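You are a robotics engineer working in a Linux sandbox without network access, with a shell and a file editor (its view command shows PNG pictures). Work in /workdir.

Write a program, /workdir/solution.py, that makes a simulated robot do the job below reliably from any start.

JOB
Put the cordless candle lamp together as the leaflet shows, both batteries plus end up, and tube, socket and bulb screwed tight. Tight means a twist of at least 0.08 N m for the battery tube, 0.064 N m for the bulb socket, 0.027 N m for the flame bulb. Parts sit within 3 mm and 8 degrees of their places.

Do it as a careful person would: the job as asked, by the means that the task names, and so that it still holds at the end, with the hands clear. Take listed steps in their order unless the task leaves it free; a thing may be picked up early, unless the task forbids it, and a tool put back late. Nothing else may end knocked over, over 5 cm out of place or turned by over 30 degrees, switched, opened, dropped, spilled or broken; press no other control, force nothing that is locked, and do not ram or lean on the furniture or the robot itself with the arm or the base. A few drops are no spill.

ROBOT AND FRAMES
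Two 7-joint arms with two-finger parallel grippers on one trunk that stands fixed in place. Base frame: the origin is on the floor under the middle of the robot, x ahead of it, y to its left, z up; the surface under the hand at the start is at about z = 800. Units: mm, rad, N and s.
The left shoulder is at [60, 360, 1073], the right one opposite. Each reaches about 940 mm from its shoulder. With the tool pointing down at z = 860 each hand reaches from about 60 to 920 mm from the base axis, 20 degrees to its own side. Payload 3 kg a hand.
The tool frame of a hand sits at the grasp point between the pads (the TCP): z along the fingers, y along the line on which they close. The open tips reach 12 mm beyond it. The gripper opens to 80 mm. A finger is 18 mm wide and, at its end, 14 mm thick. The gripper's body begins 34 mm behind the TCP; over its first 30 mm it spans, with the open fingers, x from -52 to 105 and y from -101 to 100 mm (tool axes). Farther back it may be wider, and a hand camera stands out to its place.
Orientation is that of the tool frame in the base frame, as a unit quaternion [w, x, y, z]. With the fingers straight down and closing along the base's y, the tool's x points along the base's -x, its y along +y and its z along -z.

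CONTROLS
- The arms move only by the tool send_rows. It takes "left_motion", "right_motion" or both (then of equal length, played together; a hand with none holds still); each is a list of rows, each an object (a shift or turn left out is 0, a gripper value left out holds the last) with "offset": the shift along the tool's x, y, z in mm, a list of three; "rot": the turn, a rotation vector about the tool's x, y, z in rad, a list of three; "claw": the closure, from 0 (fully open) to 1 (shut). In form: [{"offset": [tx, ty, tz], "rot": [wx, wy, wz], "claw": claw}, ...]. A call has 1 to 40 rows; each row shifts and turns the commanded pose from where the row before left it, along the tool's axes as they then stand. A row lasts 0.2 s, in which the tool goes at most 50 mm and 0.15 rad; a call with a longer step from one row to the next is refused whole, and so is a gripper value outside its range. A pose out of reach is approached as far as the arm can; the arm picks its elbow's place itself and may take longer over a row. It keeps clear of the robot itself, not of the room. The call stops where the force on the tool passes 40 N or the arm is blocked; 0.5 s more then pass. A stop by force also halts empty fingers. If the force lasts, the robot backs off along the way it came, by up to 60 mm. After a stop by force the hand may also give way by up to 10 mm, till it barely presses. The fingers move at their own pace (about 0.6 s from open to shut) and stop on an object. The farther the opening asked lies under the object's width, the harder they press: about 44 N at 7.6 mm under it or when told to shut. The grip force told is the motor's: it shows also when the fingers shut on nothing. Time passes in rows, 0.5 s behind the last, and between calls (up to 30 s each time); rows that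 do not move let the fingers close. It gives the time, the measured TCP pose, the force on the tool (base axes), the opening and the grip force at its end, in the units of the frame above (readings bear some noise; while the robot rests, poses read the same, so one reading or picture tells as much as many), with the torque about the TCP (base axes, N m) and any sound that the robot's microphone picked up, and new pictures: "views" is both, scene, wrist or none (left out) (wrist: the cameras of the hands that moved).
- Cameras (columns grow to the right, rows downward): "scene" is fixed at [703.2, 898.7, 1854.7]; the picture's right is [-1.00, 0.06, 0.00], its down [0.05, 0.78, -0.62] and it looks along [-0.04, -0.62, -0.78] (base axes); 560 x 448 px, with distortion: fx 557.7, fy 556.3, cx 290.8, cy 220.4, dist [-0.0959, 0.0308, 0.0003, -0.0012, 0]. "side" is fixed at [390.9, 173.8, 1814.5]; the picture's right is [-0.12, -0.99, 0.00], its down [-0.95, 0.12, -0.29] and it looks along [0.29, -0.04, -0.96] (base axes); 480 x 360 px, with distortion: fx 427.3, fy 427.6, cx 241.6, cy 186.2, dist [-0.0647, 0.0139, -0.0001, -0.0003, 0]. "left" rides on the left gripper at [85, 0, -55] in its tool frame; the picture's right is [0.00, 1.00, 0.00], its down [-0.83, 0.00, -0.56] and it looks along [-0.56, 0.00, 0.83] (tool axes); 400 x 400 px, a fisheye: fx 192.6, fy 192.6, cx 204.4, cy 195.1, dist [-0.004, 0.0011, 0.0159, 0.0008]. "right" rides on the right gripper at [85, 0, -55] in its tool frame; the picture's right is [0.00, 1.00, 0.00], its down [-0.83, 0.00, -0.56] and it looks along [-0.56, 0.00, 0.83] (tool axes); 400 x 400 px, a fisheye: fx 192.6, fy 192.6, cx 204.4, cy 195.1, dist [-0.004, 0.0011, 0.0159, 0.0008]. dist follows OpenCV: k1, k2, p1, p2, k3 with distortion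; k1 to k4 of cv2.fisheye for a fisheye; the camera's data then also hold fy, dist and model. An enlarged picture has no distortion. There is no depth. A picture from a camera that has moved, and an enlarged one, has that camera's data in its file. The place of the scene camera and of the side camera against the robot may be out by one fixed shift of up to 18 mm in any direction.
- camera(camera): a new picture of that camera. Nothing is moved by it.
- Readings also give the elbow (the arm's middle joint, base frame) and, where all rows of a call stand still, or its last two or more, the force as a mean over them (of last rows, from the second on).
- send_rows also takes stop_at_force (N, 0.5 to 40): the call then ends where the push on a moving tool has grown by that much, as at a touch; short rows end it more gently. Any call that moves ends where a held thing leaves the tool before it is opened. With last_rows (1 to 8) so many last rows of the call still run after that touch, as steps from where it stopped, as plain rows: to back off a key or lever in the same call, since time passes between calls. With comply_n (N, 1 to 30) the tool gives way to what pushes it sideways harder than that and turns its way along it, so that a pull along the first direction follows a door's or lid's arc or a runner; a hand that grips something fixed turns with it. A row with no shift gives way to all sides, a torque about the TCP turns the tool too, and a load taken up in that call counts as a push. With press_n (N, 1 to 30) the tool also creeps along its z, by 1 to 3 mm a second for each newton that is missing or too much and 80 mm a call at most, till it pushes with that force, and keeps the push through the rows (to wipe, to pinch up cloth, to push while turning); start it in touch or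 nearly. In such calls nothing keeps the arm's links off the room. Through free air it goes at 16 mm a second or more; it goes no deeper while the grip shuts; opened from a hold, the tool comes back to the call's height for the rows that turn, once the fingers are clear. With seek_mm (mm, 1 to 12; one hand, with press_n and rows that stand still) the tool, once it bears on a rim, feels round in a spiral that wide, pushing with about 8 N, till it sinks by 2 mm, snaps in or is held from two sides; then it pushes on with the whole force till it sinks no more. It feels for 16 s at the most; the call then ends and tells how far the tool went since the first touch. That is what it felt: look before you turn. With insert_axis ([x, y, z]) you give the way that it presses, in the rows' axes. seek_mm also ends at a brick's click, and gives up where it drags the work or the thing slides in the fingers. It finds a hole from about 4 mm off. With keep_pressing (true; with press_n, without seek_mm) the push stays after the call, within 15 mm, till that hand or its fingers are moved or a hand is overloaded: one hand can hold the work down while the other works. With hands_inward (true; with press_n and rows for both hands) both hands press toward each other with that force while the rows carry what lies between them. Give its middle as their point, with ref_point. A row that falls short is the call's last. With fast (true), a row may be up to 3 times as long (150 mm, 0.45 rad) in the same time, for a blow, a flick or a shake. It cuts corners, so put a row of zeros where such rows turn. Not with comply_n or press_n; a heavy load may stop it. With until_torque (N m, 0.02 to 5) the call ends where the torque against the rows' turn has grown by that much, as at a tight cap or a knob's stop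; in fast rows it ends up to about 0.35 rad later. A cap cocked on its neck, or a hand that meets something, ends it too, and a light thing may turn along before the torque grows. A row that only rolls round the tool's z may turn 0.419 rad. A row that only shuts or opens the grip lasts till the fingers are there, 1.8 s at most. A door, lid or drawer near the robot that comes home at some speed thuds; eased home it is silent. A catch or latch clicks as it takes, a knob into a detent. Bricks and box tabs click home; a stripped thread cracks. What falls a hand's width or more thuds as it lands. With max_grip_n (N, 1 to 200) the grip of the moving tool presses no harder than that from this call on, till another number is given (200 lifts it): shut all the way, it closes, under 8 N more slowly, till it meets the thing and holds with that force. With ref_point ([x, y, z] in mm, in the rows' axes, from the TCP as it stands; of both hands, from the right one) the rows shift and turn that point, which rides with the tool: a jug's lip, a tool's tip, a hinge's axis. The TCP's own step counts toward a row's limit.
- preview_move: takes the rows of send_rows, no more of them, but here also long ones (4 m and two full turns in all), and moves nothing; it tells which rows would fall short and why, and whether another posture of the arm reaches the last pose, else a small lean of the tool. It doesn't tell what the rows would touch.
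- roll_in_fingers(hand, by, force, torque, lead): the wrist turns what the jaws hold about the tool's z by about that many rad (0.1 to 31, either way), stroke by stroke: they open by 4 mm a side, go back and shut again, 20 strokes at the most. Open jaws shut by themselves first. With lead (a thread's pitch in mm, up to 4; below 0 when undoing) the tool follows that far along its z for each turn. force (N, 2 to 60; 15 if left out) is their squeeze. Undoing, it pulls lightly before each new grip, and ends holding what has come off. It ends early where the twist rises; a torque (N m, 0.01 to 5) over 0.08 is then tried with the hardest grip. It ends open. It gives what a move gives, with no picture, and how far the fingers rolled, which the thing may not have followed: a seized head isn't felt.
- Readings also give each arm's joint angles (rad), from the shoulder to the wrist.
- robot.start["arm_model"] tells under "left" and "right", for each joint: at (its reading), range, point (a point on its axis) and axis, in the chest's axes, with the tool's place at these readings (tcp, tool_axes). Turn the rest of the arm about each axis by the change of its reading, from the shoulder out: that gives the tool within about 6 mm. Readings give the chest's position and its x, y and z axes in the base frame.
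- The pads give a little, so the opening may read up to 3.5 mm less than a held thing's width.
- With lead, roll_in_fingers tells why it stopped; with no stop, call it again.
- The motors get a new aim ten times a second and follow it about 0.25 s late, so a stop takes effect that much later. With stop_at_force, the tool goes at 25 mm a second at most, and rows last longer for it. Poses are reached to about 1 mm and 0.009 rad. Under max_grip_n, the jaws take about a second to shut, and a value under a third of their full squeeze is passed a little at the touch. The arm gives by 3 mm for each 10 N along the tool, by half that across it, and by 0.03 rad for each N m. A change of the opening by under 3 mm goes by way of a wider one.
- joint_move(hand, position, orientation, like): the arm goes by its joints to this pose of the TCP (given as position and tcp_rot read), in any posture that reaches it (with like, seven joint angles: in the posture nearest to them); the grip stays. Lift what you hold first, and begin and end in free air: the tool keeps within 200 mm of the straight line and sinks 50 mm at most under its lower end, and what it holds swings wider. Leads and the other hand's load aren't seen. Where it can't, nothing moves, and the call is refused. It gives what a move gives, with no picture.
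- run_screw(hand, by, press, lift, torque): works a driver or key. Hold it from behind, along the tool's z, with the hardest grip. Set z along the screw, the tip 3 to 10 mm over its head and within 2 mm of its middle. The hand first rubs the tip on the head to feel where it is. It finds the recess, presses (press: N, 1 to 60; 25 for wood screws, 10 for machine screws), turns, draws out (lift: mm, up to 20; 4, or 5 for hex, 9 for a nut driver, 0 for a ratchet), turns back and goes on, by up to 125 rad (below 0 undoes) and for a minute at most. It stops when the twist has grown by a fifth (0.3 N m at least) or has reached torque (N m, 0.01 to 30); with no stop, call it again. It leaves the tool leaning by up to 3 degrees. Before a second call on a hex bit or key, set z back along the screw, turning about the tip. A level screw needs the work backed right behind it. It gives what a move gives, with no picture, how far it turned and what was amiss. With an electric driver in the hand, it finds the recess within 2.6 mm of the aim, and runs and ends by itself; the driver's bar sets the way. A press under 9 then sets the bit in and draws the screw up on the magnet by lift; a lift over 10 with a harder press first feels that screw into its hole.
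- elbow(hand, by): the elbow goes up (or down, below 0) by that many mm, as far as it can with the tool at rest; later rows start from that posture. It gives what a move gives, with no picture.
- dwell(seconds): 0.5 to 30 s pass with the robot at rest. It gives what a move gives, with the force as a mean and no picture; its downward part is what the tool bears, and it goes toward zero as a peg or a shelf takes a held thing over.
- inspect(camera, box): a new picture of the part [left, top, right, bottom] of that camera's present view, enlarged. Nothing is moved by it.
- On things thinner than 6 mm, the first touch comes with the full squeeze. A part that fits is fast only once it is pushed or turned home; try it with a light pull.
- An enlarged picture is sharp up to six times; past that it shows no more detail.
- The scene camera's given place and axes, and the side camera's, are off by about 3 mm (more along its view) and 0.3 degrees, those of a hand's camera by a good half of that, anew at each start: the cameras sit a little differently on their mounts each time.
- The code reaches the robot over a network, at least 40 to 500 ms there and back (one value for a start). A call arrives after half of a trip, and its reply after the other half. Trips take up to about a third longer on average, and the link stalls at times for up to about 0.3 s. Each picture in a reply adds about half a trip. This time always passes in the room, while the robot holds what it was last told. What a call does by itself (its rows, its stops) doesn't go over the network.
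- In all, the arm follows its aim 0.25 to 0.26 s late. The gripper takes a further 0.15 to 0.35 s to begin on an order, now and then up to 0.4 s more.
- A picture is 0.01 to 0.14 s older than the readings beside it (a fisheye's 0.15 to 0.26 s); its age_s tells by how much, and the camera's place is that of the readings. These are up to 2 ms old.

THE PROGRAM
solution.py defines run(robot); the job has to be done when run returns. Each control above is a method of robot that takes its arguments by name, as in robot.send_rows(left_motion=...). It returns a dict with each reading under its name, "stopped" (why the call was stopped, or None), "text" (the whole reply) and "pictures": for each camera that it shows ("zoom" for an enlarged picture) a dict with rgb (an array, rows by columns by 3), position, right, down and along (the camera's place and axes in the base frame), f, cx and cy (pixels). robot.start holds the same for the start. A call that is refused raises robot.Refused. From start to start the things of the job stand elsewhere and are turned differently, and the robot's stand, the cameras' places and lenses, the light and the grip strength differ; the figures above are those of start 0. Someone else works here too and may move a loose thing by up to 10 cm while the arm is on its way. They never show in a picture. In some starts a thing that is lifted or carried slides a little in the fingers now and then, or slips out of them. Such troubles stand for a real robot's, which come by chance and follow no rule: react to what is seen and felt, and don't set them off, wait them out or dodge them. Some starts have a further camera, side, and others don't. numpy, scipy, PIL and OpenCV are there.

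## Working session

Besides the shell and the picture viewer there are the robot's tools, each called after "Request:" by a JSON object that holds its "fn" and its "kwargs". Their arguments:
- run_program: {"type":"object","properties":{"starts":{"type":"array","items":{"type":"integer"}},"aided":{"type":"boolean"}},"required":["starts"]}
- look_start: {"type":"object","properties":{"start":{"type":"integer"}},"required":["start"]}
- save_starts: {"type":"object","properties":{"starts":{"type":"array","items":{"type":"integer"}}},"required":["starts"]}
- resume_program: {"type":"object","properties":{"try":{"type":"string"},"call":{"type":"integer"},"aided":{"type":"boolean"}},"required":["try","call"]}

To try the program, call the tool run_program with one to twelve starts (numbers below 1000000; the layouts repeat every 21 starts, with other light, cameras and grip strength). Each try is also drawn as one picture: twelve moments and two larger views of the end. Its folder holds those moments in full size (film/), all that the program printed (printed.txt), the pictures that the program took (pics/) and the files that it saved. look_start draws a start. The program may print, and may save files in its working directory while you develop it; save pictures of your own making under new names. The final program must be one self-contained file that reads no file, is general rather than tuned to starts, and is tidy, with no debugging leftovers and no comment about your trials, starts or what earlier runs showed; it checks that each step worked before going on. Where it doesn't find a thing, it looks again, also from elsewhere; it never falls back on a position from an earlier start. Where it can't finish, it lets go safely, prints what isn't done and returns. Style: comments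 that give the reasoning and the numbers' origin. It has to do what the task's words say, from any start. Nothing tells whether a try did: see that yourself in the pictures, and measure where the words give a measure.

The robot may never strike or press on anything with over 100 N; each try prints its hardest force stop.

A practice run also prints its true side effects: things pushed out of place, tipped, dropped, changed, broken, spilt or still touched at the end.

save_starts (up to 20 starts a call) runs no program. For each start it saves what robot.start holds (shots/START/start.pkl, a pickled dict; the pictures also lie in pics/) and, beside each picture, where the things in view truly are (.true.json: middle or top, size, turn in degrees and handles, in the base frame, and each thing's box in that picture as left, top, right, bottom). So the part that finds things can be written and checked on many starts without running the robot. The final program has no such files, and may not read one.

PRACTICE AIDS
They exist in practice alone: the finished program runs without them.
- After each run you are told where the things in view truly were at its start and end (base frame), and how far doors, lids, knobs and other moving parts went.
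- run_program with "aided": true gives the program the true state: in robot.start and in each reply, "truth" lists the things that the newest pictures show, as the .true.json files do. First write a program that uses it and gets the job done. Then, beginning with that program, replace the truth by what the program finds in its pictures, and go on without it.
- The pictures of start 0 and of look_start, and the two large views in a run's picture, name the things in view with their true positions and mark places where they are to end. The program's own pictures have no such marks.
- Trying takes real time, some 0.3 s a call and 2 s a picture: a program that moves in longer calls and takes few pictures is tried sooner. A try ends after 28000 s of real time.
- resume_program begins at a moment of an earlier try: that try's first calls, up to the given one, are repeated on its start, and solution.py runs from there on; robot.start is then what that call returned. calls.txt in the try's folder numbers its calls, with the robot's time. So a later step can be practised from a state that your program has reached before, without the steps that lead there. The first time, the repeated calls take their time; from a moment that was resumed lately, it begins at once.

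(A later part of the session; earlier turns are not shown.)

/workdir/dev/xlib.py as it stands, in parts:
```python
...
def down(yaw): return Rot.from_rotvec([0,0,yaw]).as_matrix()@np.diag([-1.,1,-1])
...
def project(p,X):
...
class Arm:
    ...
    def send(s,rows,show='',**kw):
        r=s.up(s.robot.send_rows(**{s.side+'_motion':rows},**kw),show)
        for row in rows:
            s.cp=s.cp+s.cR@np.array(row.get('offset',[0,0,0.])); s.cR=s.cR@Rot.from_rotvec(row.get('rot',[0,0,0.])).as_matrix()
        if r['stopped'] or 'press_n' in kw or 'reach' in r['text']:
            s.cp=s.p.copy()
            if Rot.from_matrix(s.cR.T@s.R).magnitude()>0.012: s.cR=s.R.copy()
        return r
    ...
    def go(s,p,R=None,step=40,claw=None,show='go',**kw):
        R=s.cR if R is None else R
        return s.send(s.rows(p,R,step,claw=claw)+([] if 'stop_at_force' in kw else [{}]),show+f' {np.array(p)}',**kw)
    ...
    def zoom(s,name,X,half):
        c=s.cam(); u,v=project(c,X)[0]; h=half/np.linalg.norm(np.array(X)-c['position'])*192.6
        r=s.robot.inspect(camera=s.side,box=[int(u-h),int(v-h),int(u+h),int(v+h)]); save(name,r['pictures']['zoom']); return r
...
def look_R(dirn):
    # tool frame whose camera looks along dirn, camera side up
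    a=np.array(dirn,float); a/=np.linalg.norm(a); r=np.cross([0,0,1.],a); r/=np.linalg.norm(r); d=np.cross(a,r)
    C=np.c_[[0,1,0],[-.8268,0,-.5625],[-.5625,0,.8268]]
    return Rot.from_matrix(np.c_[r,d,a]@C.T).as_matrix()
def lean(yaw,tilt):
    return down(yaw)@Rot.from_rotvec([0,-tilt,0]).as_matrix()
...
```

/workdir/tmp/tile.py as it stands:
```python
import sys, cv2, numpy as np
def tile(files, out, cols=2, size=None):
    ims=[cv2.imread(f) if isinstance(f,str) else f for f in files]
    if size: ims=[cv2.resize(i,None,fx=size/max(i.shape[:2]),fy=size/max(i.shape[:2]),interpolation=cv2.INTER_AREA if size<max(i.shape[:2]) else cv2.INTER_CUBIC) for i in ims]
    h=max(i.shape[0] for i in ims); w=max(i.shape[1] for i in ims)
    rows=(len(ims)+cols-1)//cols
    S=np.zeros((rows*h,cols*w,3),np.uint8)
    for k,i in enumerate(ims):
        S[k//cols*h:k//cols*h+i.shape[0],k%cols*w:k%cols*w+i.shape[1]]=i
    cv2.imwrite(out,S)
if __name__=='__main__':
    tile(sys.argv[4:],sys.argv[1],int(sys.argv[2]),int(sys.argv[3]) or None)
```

View /workdir/tmp/a.png

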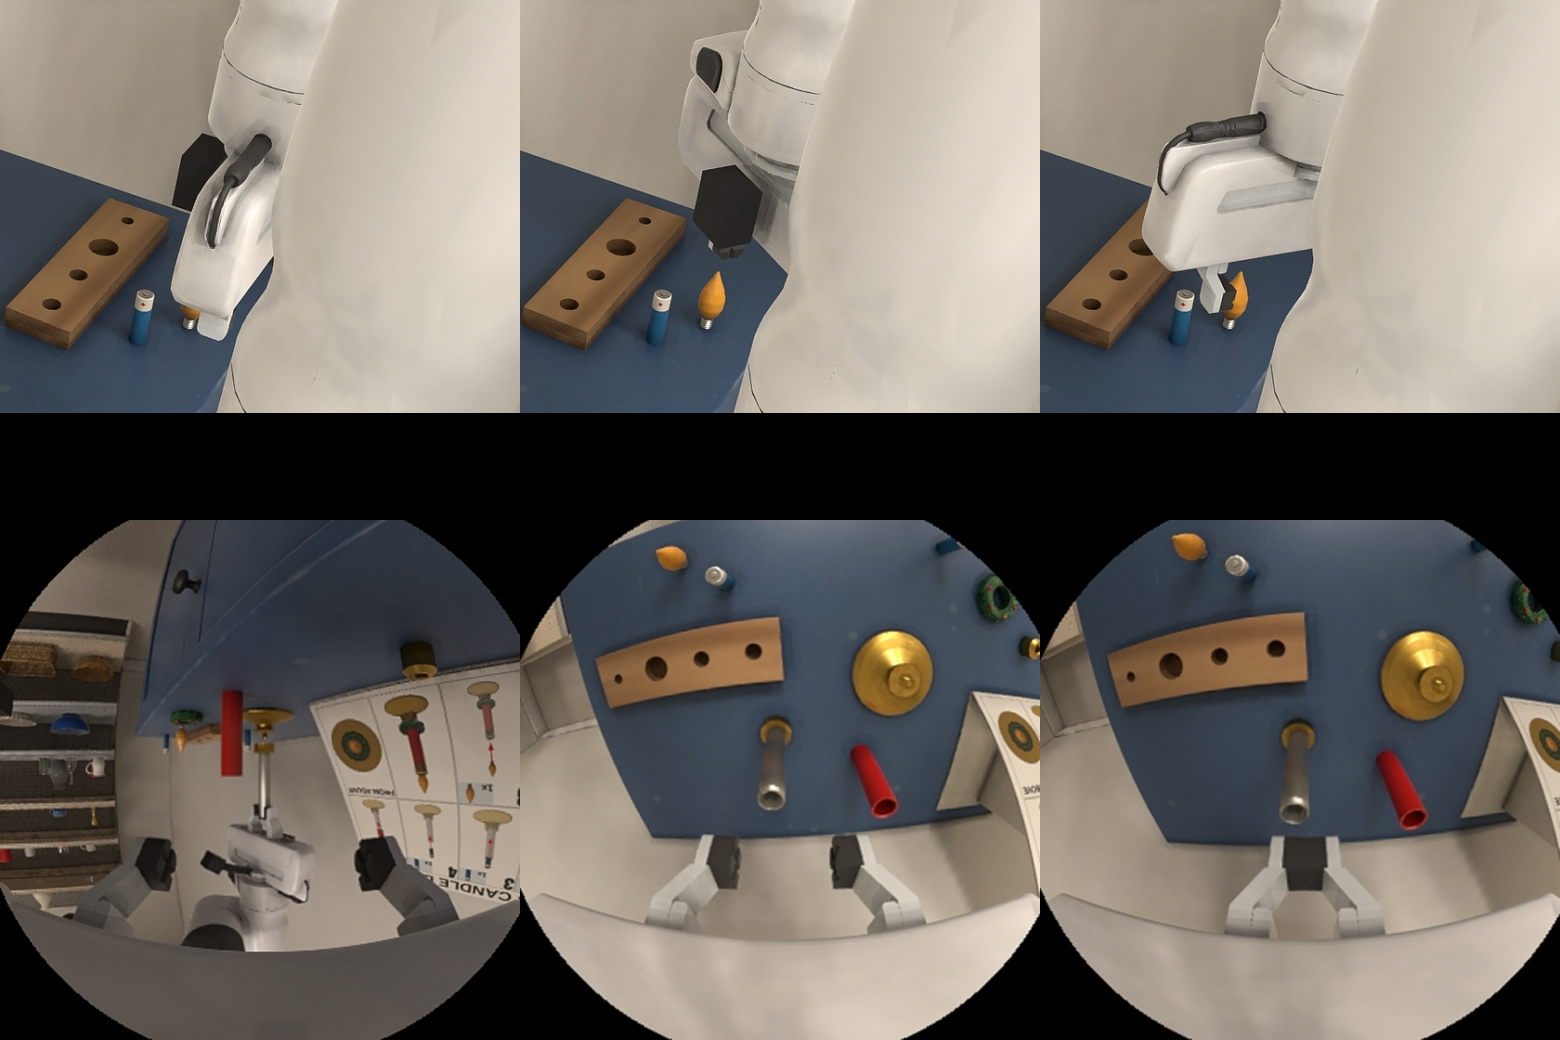

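```bash
cd /workdir; grep -n "look_R" runs/004_start5/solution.py | head -5; cat > dev/x1.py <<'E'
def run(robot):
    L,R=Arm(robot,'left'),Arm(robot,'right')
    L.go([480,420,1130],down(0),step=48,show='')
    L.go([470,300,1100],look_R([0,-1,0]),step=48,show='')
    k=0
    for yaw in(0,1.5708,3.1416,3.9,-1.4):
        if yaw==-1.4:
            R.go([470,-120,1060],down(2),step=48); R.go([470,-120,1060],down(0),step=48)
        R.go([470,-120,1060],down(yaw),step=48)
        r=R.send([{}]*5,None,views='wrist')
        p=r['pictures']['right']; d=np.array(p['position'])-R.p
        print('YAW',yaw,'tool',d@R.R,'base resid',d-R.R@[85,0,-55],R.p,R.q)
        if yaw<3 and yaw>-1:
            L.zoom(f'hand{k}',R.p+[0,0,110],190); pickle.dump((R.p,R.R),open(f'pose{k}.pkl','wb')); k+=1
    for p_,R_ in(([700,-300,1000],lean(0,0.5)),([700,-300,1000],down(1.6)),([700,-300,1000],down(3.14)),([760,-300,1000],lean(3.14,-0.7))):
        R.go(p_,R_,step=48,show='')
        r=R.send([{}]*5,None,views='wrist')
        p=r['pictures']['right']; d=np.array(p['position'])-R.p
        print('POSE','tool',d@R.R,'base resid',d-R.R@[85,0,-55],R.p,R.q)
E
cat dev/xlib.py dev/x1.py > solution.py
```

```text
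67:def look_R(dirn):
```

Request:
{"fn": "run_program", "kwargs": {"starts": [22]}}

```text
start 22: the program ran to its end; ended at 56 s after 24 calls; force stops 0; side effects: none; picture: runs/014_start22/film.png
truly, at the start (base frame, mm): weighted lamp foot middle [852.0, -233.0, 820.0], turned -132.0 degrees; battery middle [687.0, 151.0, 825.0], turned 176.0 degrees; battery middle [735.0, -37.0, 825.0], turned -37.0 degrees; candle sleeve middle [911.0, -36.0, 848.0], turned -117.0 degrees; holly ring middle [662.0, 295.0, 808.0], turned -124.0 degrees; battery tube middle [820.0, -112.0, 860.0], turned 96.0 degrees; bulb socket middle [656.0, 21.0, 811.0], turned -112.0 degrees; flame bulb middle [774.0, -20.0, 829.0], turned -28.0 degrees; drilled parts block middle [680.0, -250.0, 810.0], turned -90.0 degrees; leaflet middle [839.0, 270.0, 933.0], turned -90.0 degrees
truly, at the end (base frame, mm): weighted lamp foot middle [852.0, -233.0, 820.0], turned -132.0 degrees; battery middle [687.0, 151.0, 825.0], turned 176.0 degrees; battery middle [735.0, -37.0, 825.0], turned -37.0 degrees; candle sleeve middle [911.0, -36.0, 848.0], turned -117.0 degrees; holly ring middle [662.0, 295.0, 808.0], turned -124.0 degrees; battery tube middle [820.0, -112.0, 860.0], turned 96.0 degrees; bulb socket middle [656.0, 21.0, 811.0], turned -112.0 degrees; flame bulb middle [774.0, -20.0, 829.0], turned -28.0 degrees; drilled parts block middle [680.0, -250.0, 810.0], turned -90.0 degrees; leaflet middle [839.0, 270.0, 933.0], turned -90.0 degrees
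sid [-1.   -0.67  0.5 ] [ 475.  -120.3 1060.9] [ 0.23 -0.2   0.29  2.31  0.07  1.02  0.47]
[go [ 470 -120 1060]] t=12.8 p=[ 470.4 -119.5 1060.4] rv=[0.002, 0.002, 1.572] F=[ 0.   0.5 -0.3] T=[0.01, 0.0, -0.01] w=80.1 g=0.1 []
YAW 1.5708 tool [ 86.     1.16 -55.3 ] base resid [-1.16 -1.    0.3 ] [ 470.4 -119.5 1060.5] [ 0.37 -0.2   0.15  2.32  0.04  1.02 -1.07]
[go [ 470 -120 1060]] t=18.4 p=[ 470.1 -120.5 1060.3] rv=[-0.003, 0.003, 3.14] F=[ 0.4 -0.4 -0.1] T=[0.02, 0.04, 0.03] w=80.1 g=0.1 []
YAW 3.1416 tool [ 84.01   0.78 -55.53] base resid [-0.99 -0.77  0.53] [ 470.1 -120.4 1060.3] [ 0.51 -0.2   0.02  2.33  0.    1.02 -2.61]
[go [ 470 -120 1060]] t=22.5 p=[ 469.9 -119.  1060.7] rv=[0.005, -0.0, -2.385] F=[ 0.  -0.4  0.3] T=[-0.03, 0.04, 0.05] w=80.1 g=0.0 []
YAW 3.9 tool [ 84.02  -0.32 -55.69] base resid [-0.93 -0.44  0.68] [ 470.  -119.1 1060.7] [ 0.58 -0.2  -0.04  2.33 -0.01  1.01 -3.36]
[go [ 470 -120 1060]] t=28.2 p=[ 471.  -119.6 1060.7] rv=[0.0, -0.002, 1.998] F=[-1.  -0.1  1. ] T=[-0.01, 0.03, 0.0] w=80.1 g=0.1 []
[go [ 470 -120 1060]] t=32.2 p=[ 470.6 -119.6 1061.2] rv=[-0.004, -0.002, -0.004] F=[ 0.3 -0.2  0.2] T=[-0.02, -0.03, 0.0] w=80.1 g=0.2 []
[go [ 470 -120 1060]] t=35.1 p=[ 471.  -120.6 1060.3] rv=[0.002, 0.0, -1.405] F=[ 0.  -1.2 -0.1] T=[0.02, 0.02, 0.03] w=80.1 g=0.1 []
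YAW -1.4 tool [ 84.54  -0.96 -55.39] base resid [-0.87 -0.61  0.39] [ 471.  -120.5 1060.3] [ 0.09 -0.22  0.42  2.33  0.11  1.02  1.85]
[ [ 700 -300 1000]] t=40.1 p=[ 703.2 -300.3  997.4] rv=[0.0, -0.501, -0.002] F=[0.  0.4 1.4] T=[0.0, 0.01, 0.01] w=80.1 g=0.1 []
POSE tool [ 85.64  -0.39 -56.14] base resid [-1.12 -0.38  0.69] [ 703.  -299.9  997.6] [-0.16  0.23  0.24  2.17 -0.32  0.26  0.35]
[ [ 700 -300 1000]] t=45.4 p=[ 700.1 -300.2 1000. ] rv=[0.002, -0.002, 1.602] F=[ 0.5  0.4 -0.1] T=[-0.02, -0.02, 0.01] w=80.1 g=0.0 []
POSE tool [ 85.55   1.26 -55.44] base resid [-1.25 -0.59  0.44] [ 700.1 -300.2 1000.1] [-0.42  0.41  0.58  1.78 -0.25  1.03 -1.35]
[ [ 700 -300 1000]] t=50.4 p=[ 700.2 -300.1  999.5] rv=[-0.006, 0.0, 3.14] F=[0.1 0.7 0.5] T=[0.02, -0.02, 0.02] w=80.1 g=0.1 []
POSE tool [ 84.03   0.66 -55.36] base resid [-0.98 -0.66  0.36] [ 700.2 -300.1  999.6] [-0.63  0.49  0.83  1.77 -0.41  1.06 -2.79]
[ [ 760 -300 1000]] t=54.3 p=[ 760.1 -302.4  999.3] rv=[-1.079, -0.003, 2.946] F=[ 0.3 -0.6  0. ] T=[0.01, 0.03, 0.02] w=80.1 g=0.0 []
POSE tool [ 84.42   0.4  -55.63] base resid [-0.85 -0.39  0.11] [ 760.1 -301.9  999.5] [-0.42  0.42  0.45  1.97 -1.03  0.15 -2.23]
```

```bash
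cd /workdir; head -5 runs/014_start22/printed.txt; cat > tmp/v2.py <<'E'
import pickle,sys,cv2,numpy as np
sys.path.insert(0,'tmp');sys.path.insert(0,'dev')
from tile import tile
from xlib import *
ims=[]
for k in range(2):
    p=pickle.load(open(f'runs/014_start22/hand{k}.pkl','rb')); P,R=pickle.load(open(f'runs/014_start22/pose{k}.pkl','rb'))
    # resample on the tool's mid plane
    a=np.arange(-160,160,0.4); z=np.arange(-300,20,0.4)
    A,Z=np.meshgrid(a,z)
    X=P+np.outer(A.ravel(),R[:,k])+np.outer(Z.ravel(),R[:,2])
    uv=project(p,X).reshape(*A.shape,2).astype(np.float32)
    im=cv2.remap(p['rgb'][:,:,::-1].copy(),uv[...,0],uv[...,1],cv2.INTER_CUBIC)
    for v in range(-150,160,50):
        u=int((v+160)/.4); cv2.line(im,(u,0),(u,800),(0,255,0),1); cv2.putText(im,str(v),(u+2,12),0,.45,(0,0,255))
    for v in range(-300,20,50):
        u=int((v+300)/.4); cv2.line(im,(0,u),(800,u),(0,255,0),1); cv2.putText(im,str(v),(2,u-2),0,.45,(0,0,255))
    ims.append(im); print((np.array(p['position'])-P)@R)
tile(ims,'tmp/a.png',2)
E
python tmp/v2.py
```

```text
[ [ 480  420 1130]] t=1.9 p=[ 480.3  421.3 1131.5] rv=[-0.002, 0.0, -0.002] F=[ 0.4 -1.   0.1] T=[0.03, 0.01, 0.04] w=79.9 g=0.0 []
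[ [ 470  300 1100]] t=5.4 p=[ 469.1  299.6 1100.9] rv=[-0.755, -0.759, -1.436] F=[0.1 0.  1.3] T=[0.03, -0.02, 0.03] w=79.9 g=0.1 []
[go [ 470 -120 1060]] t=7.2 p=[ 475.1 -120.4 1061.1] rv=[-0.002, 0.0, 0.0] F=[ 0.4 -0.3 -0.8] T=[-0.01, 0.05, 0.01] w=80.1 g=0.1 []
YAW 0 tool [ 86.    -0.67 -55.5 ] base resid [-1.   -0.67  0.5 ] [ 475.  -120.3 1060.9] [ 0.23 -0.2   0.29  2.31  0.07  1.02  0.47]
[go [ 470 -120 1060]] t=12.8 p=[ 470.4 -119.5 1060.4] rv=[0.002, 0.002, 1.572] F=[ 0.   0.5 -0.3] T=[0.01, 0.0, -0.01] w=80.1 g=0.1 []
[  6.62 512.49  -0.1 ]
[-511.8    1.    -0.5]
```

View /workdir/tmp/a.png

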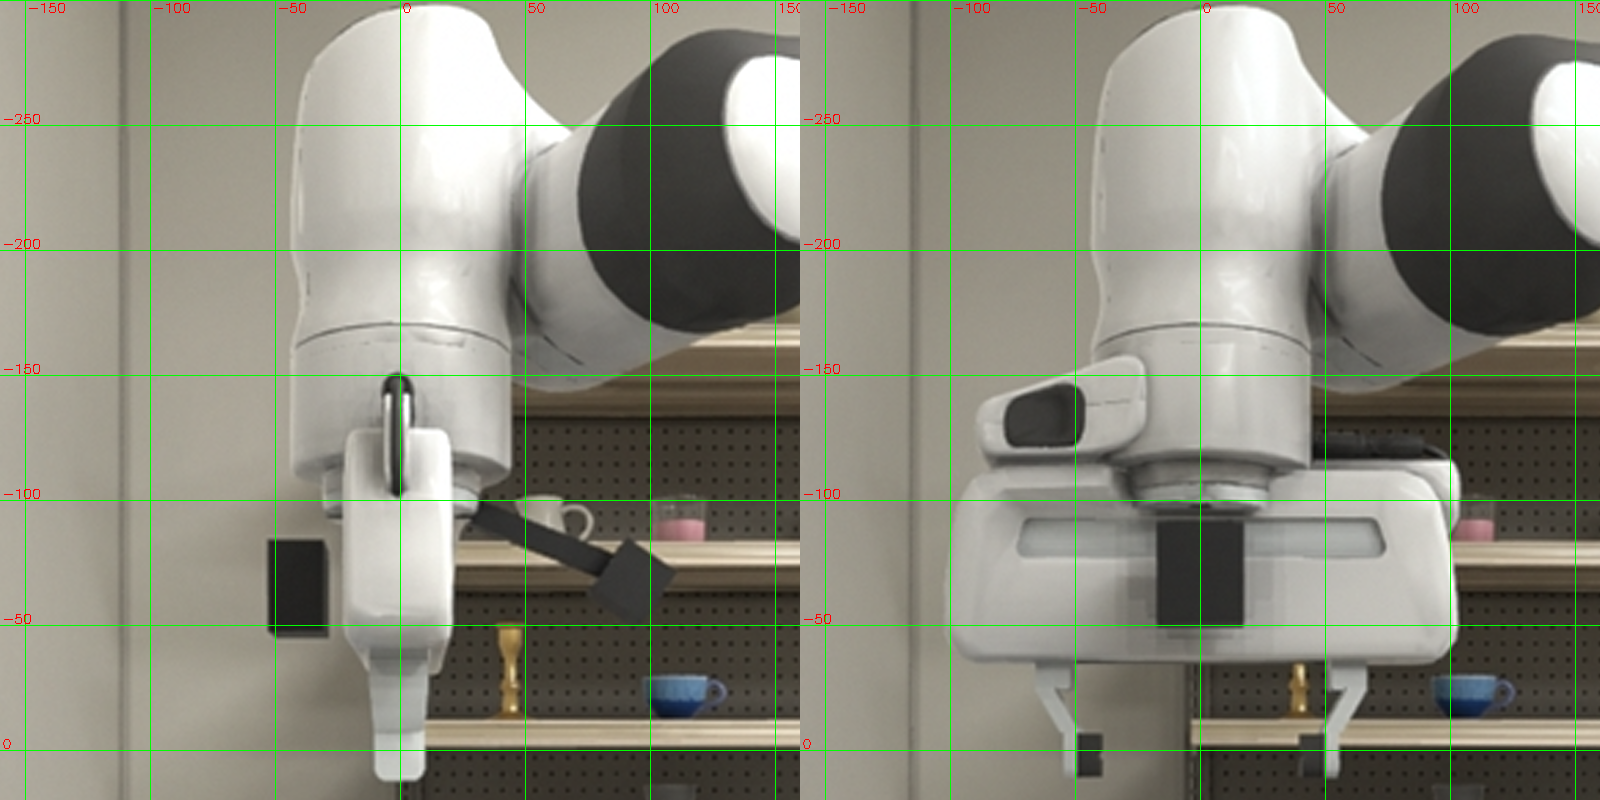

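```bash
cd /workdir; cat > dev/x1.py <<'E'
def run(robot):
    L,R=Arm(robot,'left'),Arm(robot,'right')
    D=[]
    def keep(tag,A,r):
        for c,p in r['pictures'].items():
            D.append(dict(tag=tag,cam=c,side=A.side,pic=p,p=A.p.copy(),R=A.R.copy(),w=A.w,truth=r.get('truth')))
    def ins(tag,A,box): keep(tag,A,robot.inspect(camera=A.side,box=box))
    def ease(A,p,Rm,**kw):
        p=np.array(p,float); d=p-A.cp; n=np.linalg.norm(d); u=d/n
        rows=A.rows(p-u*12,Rm,45)+[{'offset':(Rm.T@u*s).tolist()} for s in(8,3,1)]+[{}]
        A.send(rows,None,**kw); E.append((A.p-p).round(1).tolist())
    E=[]
    def survey(A,x,y):
        ease(A,[x,y,1130],lean(0,0.06),views='wrist'); keep('wide',A,A.r)
        ins('sur',A,[55,45,235,225]); ins('sur',A,[175,45,355,225])
    ease(L,[500,400,1130],down(0))
    survey(R,730,-330); ins('f80',R,[95,160,315,380])
    survey(R,710,-90)
    ease(R,[500,-400,1130],down(0))
    survey(L,710,110); ins('f80',L,[95,160,315,380])
    survey(L,700,350)
    pickle.dump(D,open('data.pkl','wb'))
    open('err.txt','w').write(str(E))
E
cat dev/xlib.py dev/x1.py > solution.py
```

```text
(no output)
```

Request:
{"fn": "run_program", "kwargs": {"starts": [33,34,35,36,37,38,39,40,43,45], "aided": true}}

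```text
start 33: the program ran to its end; ended at 25 s after 16 calls; force stops 0; side effects: none; picture: runs/015_start33/film.png
truly, at the start (base frame, mm): weighted lamp foot middle [835.0, -158.0, 820.0], turned 31.0 degrees; battery middle [871.0, -306.0, 825.0], turned 73.0 degrees; battery middle [668.0, -87.0, 825.0], turned -111.0 degrees; candle sleeve middle [659.0, -173.0, 848.0], turned 111.0 degrees; holly ring middle [624.0, 235.0, 808.0], turned -113.0 degrees; battery tube middle [791.0, -319.0, 860.0], turned 143.0 degrees; bulb socket middle [625.0, -80.0, 811.0], turned -124.0 degrees; flame bulb middle [828.0, -386.0, 829.0], turned -48.0 degrees; leaflet middle [827.0, 142.0, 933.0], turned -90.0 degrees
truly, at the end (base frame, mm): weighted lamp foot middle [835.0, -158.0, 820.0], turned 31.0 degrees; battery middle [871.0, -306.0, 825.0], turned 73.0 degrees; battery middle [668.0, -87.0, 825.0], turned -111.0 degrees; candle sleeve middle [659.0, -173.0, 848.0], turned 111.0 degrees; holly ring middle [624.0, 235.0, 808.0], turned -113.0 degrees; battery tube middle [791.0, -319.0, 860.0], turned 143.0 degrees; bulb socket middle [625.0, -80.0, 811.0], turned -124.0 degrees; flame bulb middle [828.0, -386.0, 829.0], turned -48.0 degrees; leaflet middle [827.0, 142.0, 933.0], turned -90.0 degrees; drilled parts block middle [680.0, -350.0, 810.0], turned -90.0 degrees; tissue box middle [729.0, 551.0, 836.0], turned -72.0 degrees

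start 34: the program ran to its end; ended at 20 s after 16 calls; force stops 0; side effects: none; picture: runs/015_start34/film.png
truly, at the start (base frame, mm): weighted lamp foot middle [645.0, 251.0, 820.0], turned 180.0 degrees; battery middle [584.0, -101.0, 825.0], turned 178.0 degrees; battery middle [611.0, -183.0, 825.0], turned 96.0 degrees; candle sleeve middle [828.0, -231.0, 848.0], turned 73.0 degrees; holly ring middle [596.0, -12.0, 808.0], turned 45.0 degrees; battery tube middle [847.0, -111.0, 860.0], turned -126.0 degrees; bulb socket middle [726.0, 55.0, 811.0], turned -13.0 degrees; flame bulb middle [765.0, 2.0, 829.0], turned 157.0 degrees; drilled parts block middle [680.0, -200.0, 810.0], turned -90.0 degrees; leaflet middle [821.0, 299.0, 933.0], turned -90.0 degrees
truly, at the end (base frame, mm): weighted lamp foot middle [645.0, 251.0, 820.0], turned 180.0 degrees; battery middle [584.0, -101.0, 825.0], turned 178.0 degrees; battery middle [611.0, -183.0, 825.0], turned 96.0 degrees; candle sleeve middle [828.0, -231.0, 848.0], turned 73.0 degrees; holly ring middle [596.0, -12.0, 808.0], turned 45.0 degrees; battery tube middle [847.0, -111.0, 860.0], turned -126.0 degrees; bulb socket middle [726.0, 55.0, 811.0], turned -13.0 degrees; flame bulb middle [765.0, 2.0, 829.0], turned 157.0 degrees; leaflet middle [821.0, 299.0, 933.0], turned -90.0 degrees; drilled parts block middle [680.0, -200.0, 810.0], turned -90.0 degrees

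start 35: the program ran to its end; ended at 23 s after 16 calls; force stops 0; side effects: none; picture: runs/015_start35/film.png
truly, at the start (base frame, mm): weighted lamp foot middle [632.0, -51.0, 820.0], turned 160.0 degrees; battery middle [728.0, -1.0, 825.0], turned 158.0 degrees; battery middle [564.0, -234.0, 825.0], turned -168.0 degrees; candle sleeve middle [862.0, -144.0, 848.0], turned -100.0 degrees; holly ring middle [610.0, 115.0, 808.0], turned -120.0 degrees; battery tube middle [593.0, -293.0, 860.0], turned -145.0 degrees; bulb socket middle [643.0, 277.0, 811.0], turned 166.0 degrees; flame bulb middle [735.0, -115.0, 829.0], turned 40.0 degrees; drilled parts block middle [680.0, -300.0, 810.0], turned -90.0 degrees; leaflet middle [784.0, 237.0, 933.0], turned -91.0 degrees
truly, at the end (base frame, mm): weighted lamp foot middle [632.0, -51.0, 820.0], turned 160.0 degrees; battery middle [728.0, -1.0, 825.0], turned 158.0 degrees; battery middle [564.0, -234.0, 825.0], turned -168.0 degrees; candle sleeve middle [862.0, -144.0, 848.0], turned -100.0 degrees; holly ring middle [610.0, 115.0, 808.0], turned -120.0 degrees; battery tube middle [593.0, -293.0, 860.0], turned -145.0 degrees; bulb socket middle [643.0, 277.0, 811.0], turned 166.0 degrees; flame bulb middle [735.0, -115.0, 829.0], turned 40.0 degrees; leaflet middle [784.0, 237.0, 933.0], turned -91.0 degrees; drilled parts block middle [680.0, -300.0, 810.0], turned -90.0 degrees; tissue box middle [729.0, 602.0, 836.0], turned -72.0 degrees

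start 36: the program ran to its end; ended at 24 s after 16 calls; force stops 0; side effects: none; picture: runs/015_start36/film.png
truly, at the start (base frame, mm): weighted lamp foot middle [625.0, -90.0, 820.0], turned -174.0 degrees; battery middle [801.0, -314.0, 825.0], turned 17.0 degrees; battery middle [716.0, -61.0, 825.0], turned -36.0 degrees; candle sleeve middle [752.0, -337.0, 848.0], turned -174.0 degrees; holly ring middle [594.0, 164.0, 808.0], turned -160.0 degrees; battery tube middle [743.0, -198.0, 860.0], turned 55.0 degrees; bulb socket middle [668.0, 27.0, 811.0], turned -65.0 degrees; flame bulb middle [816.0, -457.0, 829.0], turned -58.0 degrees; drilled parts block middle [680.0, -350.0, 810.0], turned -90.0 degrees; leaflet middle [829.0, 180.0, 933.0], turned -90.0 degrees
truly, at the end (base frame, mm): weighted lamp foot middle [625.0, -90.0, 820.0], turned -174.0 degrees; battery middle [801.0, -314.0, 825.0], turned 17.0 degrees; battery middle [716.0, -61.0, 825.0], turned -36.0 degrees; candle sleeve middle [752.0, -337.0, 848.0], turned -174.0 degrees; holly ring middle [594.0, 164.0, 808.0], turned -160.0 degrees; battery tube middle [743.0, -198.0, 860.0], turned 55.0 degrees; bulb socket middle [668.0, 27.0, 811.0], turned -65.0 degrees; flame bulb middle [816.0, -457.0, 829.0], turned -58.0 degrees; leaflet middle [829.0, 180.0, 933.0], turned -90.0 degrees; tissue box middle [729.0, 551.0, 836.0], turned -72.0 degrees; drilled parts block middle [680.0, -350.0, 810.0], turned -90.0 degrees

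start 37: the program ran to its end; ended at 19 s after 16 calls; force stops 0; side effects: none; picture: runs/015_start37/film.png
truly, at the start (base frame, mm): weighted lamp foot middle [608.0, 233.0, 820.0], turned 85.0 degrees; battery middle [632.0, -37.0, 825.0], turned -114.0 degrees; battery middle [830.0, -215.0, 825.0], turned 172.0 degrees; candle sleeve middle [809.0, -154.0, 848.0], turned -84.0 degrees; holly ring middle [614.0, 374.0, 808.0], turned 92.0 degrees; battery tube middle [602.0, -186.0, 860.0], turned -50.0 degrees; bulb socket middle [625.0, 28.0, 811.0], turned -50.0 degrees; flame bulb middle [567.0, -98.0, 829.0], turned 85.0 degrees; drilled parts block middle [680.0, -200.0, 810.0], turned -90.0 degrees; leaflet middle [785.0, 257.0, 933.0], turned -91.0 degrees
truly, at the end (base frame, mm): weighted lamp foot middle [608.0, 233.0, 820.0], turned 85.0 degrees; battery middle [632.0, -37.0, 825.0], turned -114.0 degrees; battery middle [830.0, -215.0, 825.0], turned 172.0 degrees; candle sleeve middle [809.0, -154.0, 848.0], turned -84.0 degrees; holly ring middle [614.0, 374.0, 808.0], turned 92.0 degrees; battery tube middle [602.0, -186.0, 860.0], turned -50.0 degrees; bulb socket middle [625.0, 28.0, 811.0], turned -50.0 degrees; flame bulb middle [567.0, -98.0, 829.0], turned 85.0 degrees; leaflet middle [785.0, 257.0, 933.0], turned -91.0 degrees; drilled parts block middle [680.0, -200.0, 810.0], turned -90.0 degrees

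start 38: the program ran to its end; ended at 20 s after 16 calls; force stops 0; side effects: none; picture: runs/015_start38/film.png
truly, at the start (base frame, mm): weighted lamp foot middle [747.0, -35.0, 820.0], turned -28.0 degrees; battery middle [895.0, -56.0, 825.0], turned -39.0 degrees; battery middle [777.0, -218.0, 825.0], turned -74.0 degrees; candle sleeve middle [590.0, -208.0, 848.0], turned 5.0 degrees; holly ring middle [621.0, -69.0, 808.0], turned 23.0 degrees; battery tube middle [609.0, 105.0, 860.0], turned 60.0 degrees; bulb socket middle [686.0, 236.0, 811.0], turned 153.0 degrees; flame bulb middle [795.0, -258.0, 829.0], turned 160.0 degrees; drilled parts block middle [680.0, -250.0, 810.0], turned -90.0 degrees; leaflet middle [834.0, 265.0, 933.0], turned -90.0 degrees
truly, at the end (base frame, mm): weighted lamp foot middle [747.0, -35.0, 820.0], turned -28.0 degrees; battery middle [895.0, -56.0, 825.0], turned -39.0 degrees; battery middle [777.0, -218.0, 825.0], turned -74.0 degrees; candle sleeve middle [590.0, -208.0, 848.0], turned 5.0 degrees; holly ring middle [621.0, -69.0, 808.0], turned 23.0 degrees; battery tube middle [609.0, 105.0, 860.0], turned 60.0 degrees; bulb socket middle [686.0, 236.0, 811.0], turned 153.0 degrees; flame bulb middle [795.0, -258.0, 829.0], turned 160.0 degrees; leaflet middle [834.0, 265.0, 933.0], turned -90.0 degrees; drilled parts block middle [680.0, -250.0, 810.0], turned -90.0 degrees; tissue box middle [729.0, 651.0, 836.0], turned -72.0 degrees

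start 39: the program ran to its end; ended at 18 s after 16 calls; force stops 0; side effects: none; picture: runs/015_start39/film.png
truly, at the start (base frame, mm): weighted lamp foot middle [617.0, -105.0, 820.0], turned 34.0 degrees; battery middle [809.0, -402.0, 825.0], turned -114.0 degrees; battery middle [575.0, -310.0, 825.0], turned 150.0 degrees; candle sleeve middle [675.0, 4.0, 848.0], turned -47.0 degrees; holly ring middle [869.0, -97.0, 808.0], turned 103.0 degrees; battery tube middle [773.0, -95.0, 860.0], turned 73.0 degrees; bulb socket middle [668.0, 75.0, 811.0], turned -28.0 degrees; flame bulb middle [739.0, -41.0, 829.0], turned 89.0 degrees; drilled parts block middle [680.0, -300.0, 810.0], turned -90.0 degrees; leaflet middle [831.0, 215.0, 933.0], turned -92.0 degrees
truly, at the end (base frame, mm): weighted lamp foot middle [617.0, -105.0, 820.0], turned 34.0 degrees; battery middle [809.0, -402.0, 825.0], turned -114.0 degrees; battery middle [575.0, -310.0, 825.0], turned 150.0 degrees; candle sleeve middle [675.0, 4.0, 848.0], turned -47.0 degrees; holly ring middle [869.0, -97.0, 808.0], turned 103.0 degrees; battery tube middle [773.0, -95.0, 860.0], turned 73.0 degrees; bulb socket middle [668.0, 75.0, 811.0], turned -28.0 degrees; flame bulb middle [739.0, -41.0, 829.0], turned 89.0 degrees; leaflet middle [831.0, 215.0, 933.0], turned -92.0 degrees; drilled parts block middle [680.0, -300.0, 810.0], turned -90.0 degrees; tissue box middle [729.0, 601.0, 836.0], turned -72.0 degrees

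start 40: the program ran to its end; ended at 22 s after 16 calls; force stops 0; side effects: none; picture: runs/015_start40/film.png
truly, at the start (base frame, mm): weighted lamp foot middle [835.0, -227.0, 820.0], turned -74.0 degrees; battery middle [794.0, -75.0, 825.0], turned 39.0 degrees; battery middle [777.0, -9.0, 825.0], turned 3.0 degrees; candle sleeve middle [789.0, -131.0, 848.0], turned -124.0 degrees; holly ring middle [708.0, -19.0, 808.0], turned -80.0 degrees; battery tube middle [616.0, -171.0, 860.0], turned -101.0 degrees; bulb socket middle [606.0, 91.0, 811.0], turned 88.0 degrees; flame bulb middle [829.0, -345.0, 829.0], turned -124.0 degrees; drilled parts block middle [680.0, -250.0, 810.0], turned -90.0 degrees; leaflet middle [774.0, 249.0, 933.0], turned -93.0 degrees
truly, at the end (base frame, mm): weighted lamp foot middle [835.0, -227.0, 820.0], turned -74.0 degrees; battery middle [794.0, -75.0, 825.0], turned 39.0 degrees; battery middle [777.0, -9.0, 825.0], turned 3.0 degrees; candle sleeve middle [789.0, -131.0, 848.0], turned -124.0 degrees; holly ring middle [708.0, -19.0, 808.0], turned -80.0 degrees; battery tube middle [616.0, -171.0, 860.0], turned -101.0 degrees; bulb socket middle [606.0, 91.0, 811.0], turned 88.0 degrees; flame bulb middle [829.0, -345.0, 829.0], turned -124.0 degrees; leaflet middle [774.0, 249.0, 933.0], turned -93.0 degrees; drilled parts block middle [680.0, -250.0, 810.0], turned -90.0 degrees; tissue box middle [729.0, 652.0, 836.0], turned -72.0 degrees

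start 43: the program ran to its end; ended at 19 s after 16 calls; force stops 0; side effects: none; picture: runs/015_start43/film.png
truly, at the start (base frame, mm): weighted lamp foot middle [852.0, -233.0, 820.0], turned -132.0 degrees; battery middle [687.0, 151.0, 825.0], turned 176.0 degrees; battery middle [735.0, -37.0, 825.0], turned -37.0 degrees; candle sleeve middle [911.0, -36.0, 848.0], turned -117.0 degrees; holly ring middle [662.0, 295.0, 808.0], turned -124.0 degrees; battery tube middle [820.0, -112.0, 860.0], turned 96.0 degrees; bulb socket middle [656.0, 21.0, 811.0], turned -112.0 degrees; flame bulb middle [774.0, -20.0, 829.0], turned -28.0 degrees; drilled parts block middle [680.0, -250.0, 810.0], turned -90.0 degrees; leaflet middle [839.0, 270.0, 933.0], turned -90.0 degrees
truly, at the end (base frame, mm): weighted lamp foot middle [852.0, -233.0, 820.0], turned -132.0 degrees; battery middle [687.0, 151.0, 825.0], turned 176.0 degrees; battery middle [735.0, -37.0, 825.0], turned -37.0 degrees; candle sleeve middle [911.0, -36.0, 848.0], turned -117.0 degrees; holly ring middle [662.0, 295.0, 808.0], turned -124.0 degrees; battery tube middle [820.0, -112.0, 860.0], turned 96.0 degrees; bulb socket middle [656.0, 21.0, 811.0], turned -112.0 degrees; flame bulb middle [774.0, -20.0, 829.0], turned -28.0 degrees; leaflet middle [839.0, 270.0, 933.0], turned -90.0 degrees; drilled parts block middle [680.0, -250.0, 810.0], turned -90.0 degrees; tissue box middle [729.0, 651.0, 836.0], turned -72.0 degrees

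start 45: the program ran to its end; ended at 23 s after 16 calls; force stops 0; side effects: none; picture: runs/015_start45/film.png
truly, at the start (base frame, mm): weighted lamp foot middle [861.0, -317.0, 820.0], turned 85.0 degrees; battery middle [956.0, -198.0, 825.0], turned 152.0 degrees; battery middle [655.0, 26.0, 825.0], turned 101.0 degrees; candle sleeve middle [766.0, -112.0, 848.0], turned -88.0 degrees; holly ring middle [668.0, -128.0, 808.0], turned 73.0 degrees; battery tube middle [804.0, -187.0, 860.0], turned 105.0 degrees; bulb socket middle [657.0, 171.0, 811.0], turned -147.0 degrees; flame bulb middle [680.0, -34.0, 829.0], turned -93.0 degrees; drilled parts block middle [730.0, -300.0, 810.0], turned -90.0 degrees; leaflet middle [837.0, 186.0, 933.0], turned -83.0 degrees
truly, at the end (base frame, mm): weighted lamp foot middle [861.0, -317.0, 820.0], turned 85.0 degrees; battery middle [956.0, -198.0, 825.0], turned 152.0 degrees; battery middle [655.0, 26.0, 825.0], turned 101.0 degrees; candle sleeve middle [766.0, -112.0, 848.0], turned -88.0 degrees; holly ring middle [668.0, -128.0, 808.0], turned 73.0 degrees; battery tube middle [804.0, -187.0, 860.0], turned 105.0 degrees; bulb socket middle [657.0, 171.0, 811.0], turned -147.0 degrees; flame bulb middle [680.0, -34.0, 829.0], turned -93.0 degrees; leaflet middle [837.0, 186.0, 933.0], turned -83.0 degrees; drilled parts block middle [730.0, -300.0, 810.0], turned -90.0 degrees; tissue box middle [779.0, 602.0, 836.0], turned -72.0 degrees
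```

```bash
cd /workdir; for s in 33 34 35 36 37 38 39 40 43 45; do cat runs/015_start$s/err.txt; echo; done; cat > tmp/v1.py <<'E'
import pickle,sys,cv2,numpy as np
sys.path.insert(0,'tmp')
from tile import tile
ims=[]
for s in (33,39):
    D=pickle.load(open(f'runs/015_start{s}/data.pkl','rb'))
    ims+=[d['pic']['rgb'][:,:,::-1].copy() for d in D if d['tag']!='wide']
tile(ims,'tmp/a.png',5,300)
E
python tmp/v1.py
```

```text
[[-1.0, 1.2, -0.7], [0.4, 0.7, 0.0], [0.0, 0.6, -0.9], [-0.5, 0.7, -0.3], [-0.8, 1.0, 0.3], [-0.8, 0.0, 0.1]]
[[-0.8, -0.4, 0.7], [0.1, -0.7, 0.2], [-1.1, -0.8, 0.2], [-1.8, -0.9, -0.7], [-0.2, -0.5, -0.5], [0.8, -0.1, 0.0]]
[[-0.2, 0.1, 0.4], [-1.0, 0.0, 0.4], [0.0, -0.3, -0.7], [-0.5, -0.6, 0.1], [-0.6, -0.1, -0.6], [-0.5, 1.1, -0.2]]
[[-0.6, 0.2, -0.4], [2.0, 0.8, 0.7], [0.5, 0.0, 0.4], [-0.6, -0.5, 1.4], [-1.3, 0.8, 0.1], [-0.8, 0.5, -0.6]]
[[0.8, -0.3, -0.1], [1.3, 0.8, -0.5], [-1.6, 0.4, -1.5], [1.2, 0.9, 0.4], [-1.1, -0.3, -0.2], [0.4, 1.5, 0.0]]
[[-0.1, -0.5, -0.9], [0.2, 0.5, 0.2], [0.6, -0.3, -0.6], [1.6, -0.8, 0.6], [-1.1, 0.5, 0.3], [-0.1, 0.0, 0.6]]
[[1.0, 0.3, -1.0], [0.1, 0.6, -0.8], [-0.1, -0.1, 0.9], [-0.7, 0.6, 0.7], [0.7, 0.7, -0.9], [-0.5, 0.6, -1.0]]
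[[0.4, -0.2, -0.3], [0.2, 0.1, -1.2], [-0.4, 0.2, 0.0], [0.7, -0.3, -1.1], [-0.1, -0.6, -0.4], [-0.2, 0.5, -0.8]]
[[-0.4, 0.6, 0.3], [0.0, 0.3, 0.2], [0.4, -1.2, -0.2], [-0.1, -0.6, 0.4], [-1.0, 0.7, 0.7], [-0.3, 0.1, 0.0]]
[[0.8, 0.3, -0.4], [0.5, 1.2, 0.8], [0.4, -0.3, 0.8], [0.3, 1.1, -0.7], [-1.1, -1.0, -0.7], [-1.0, 0.7, -0.2]]
```

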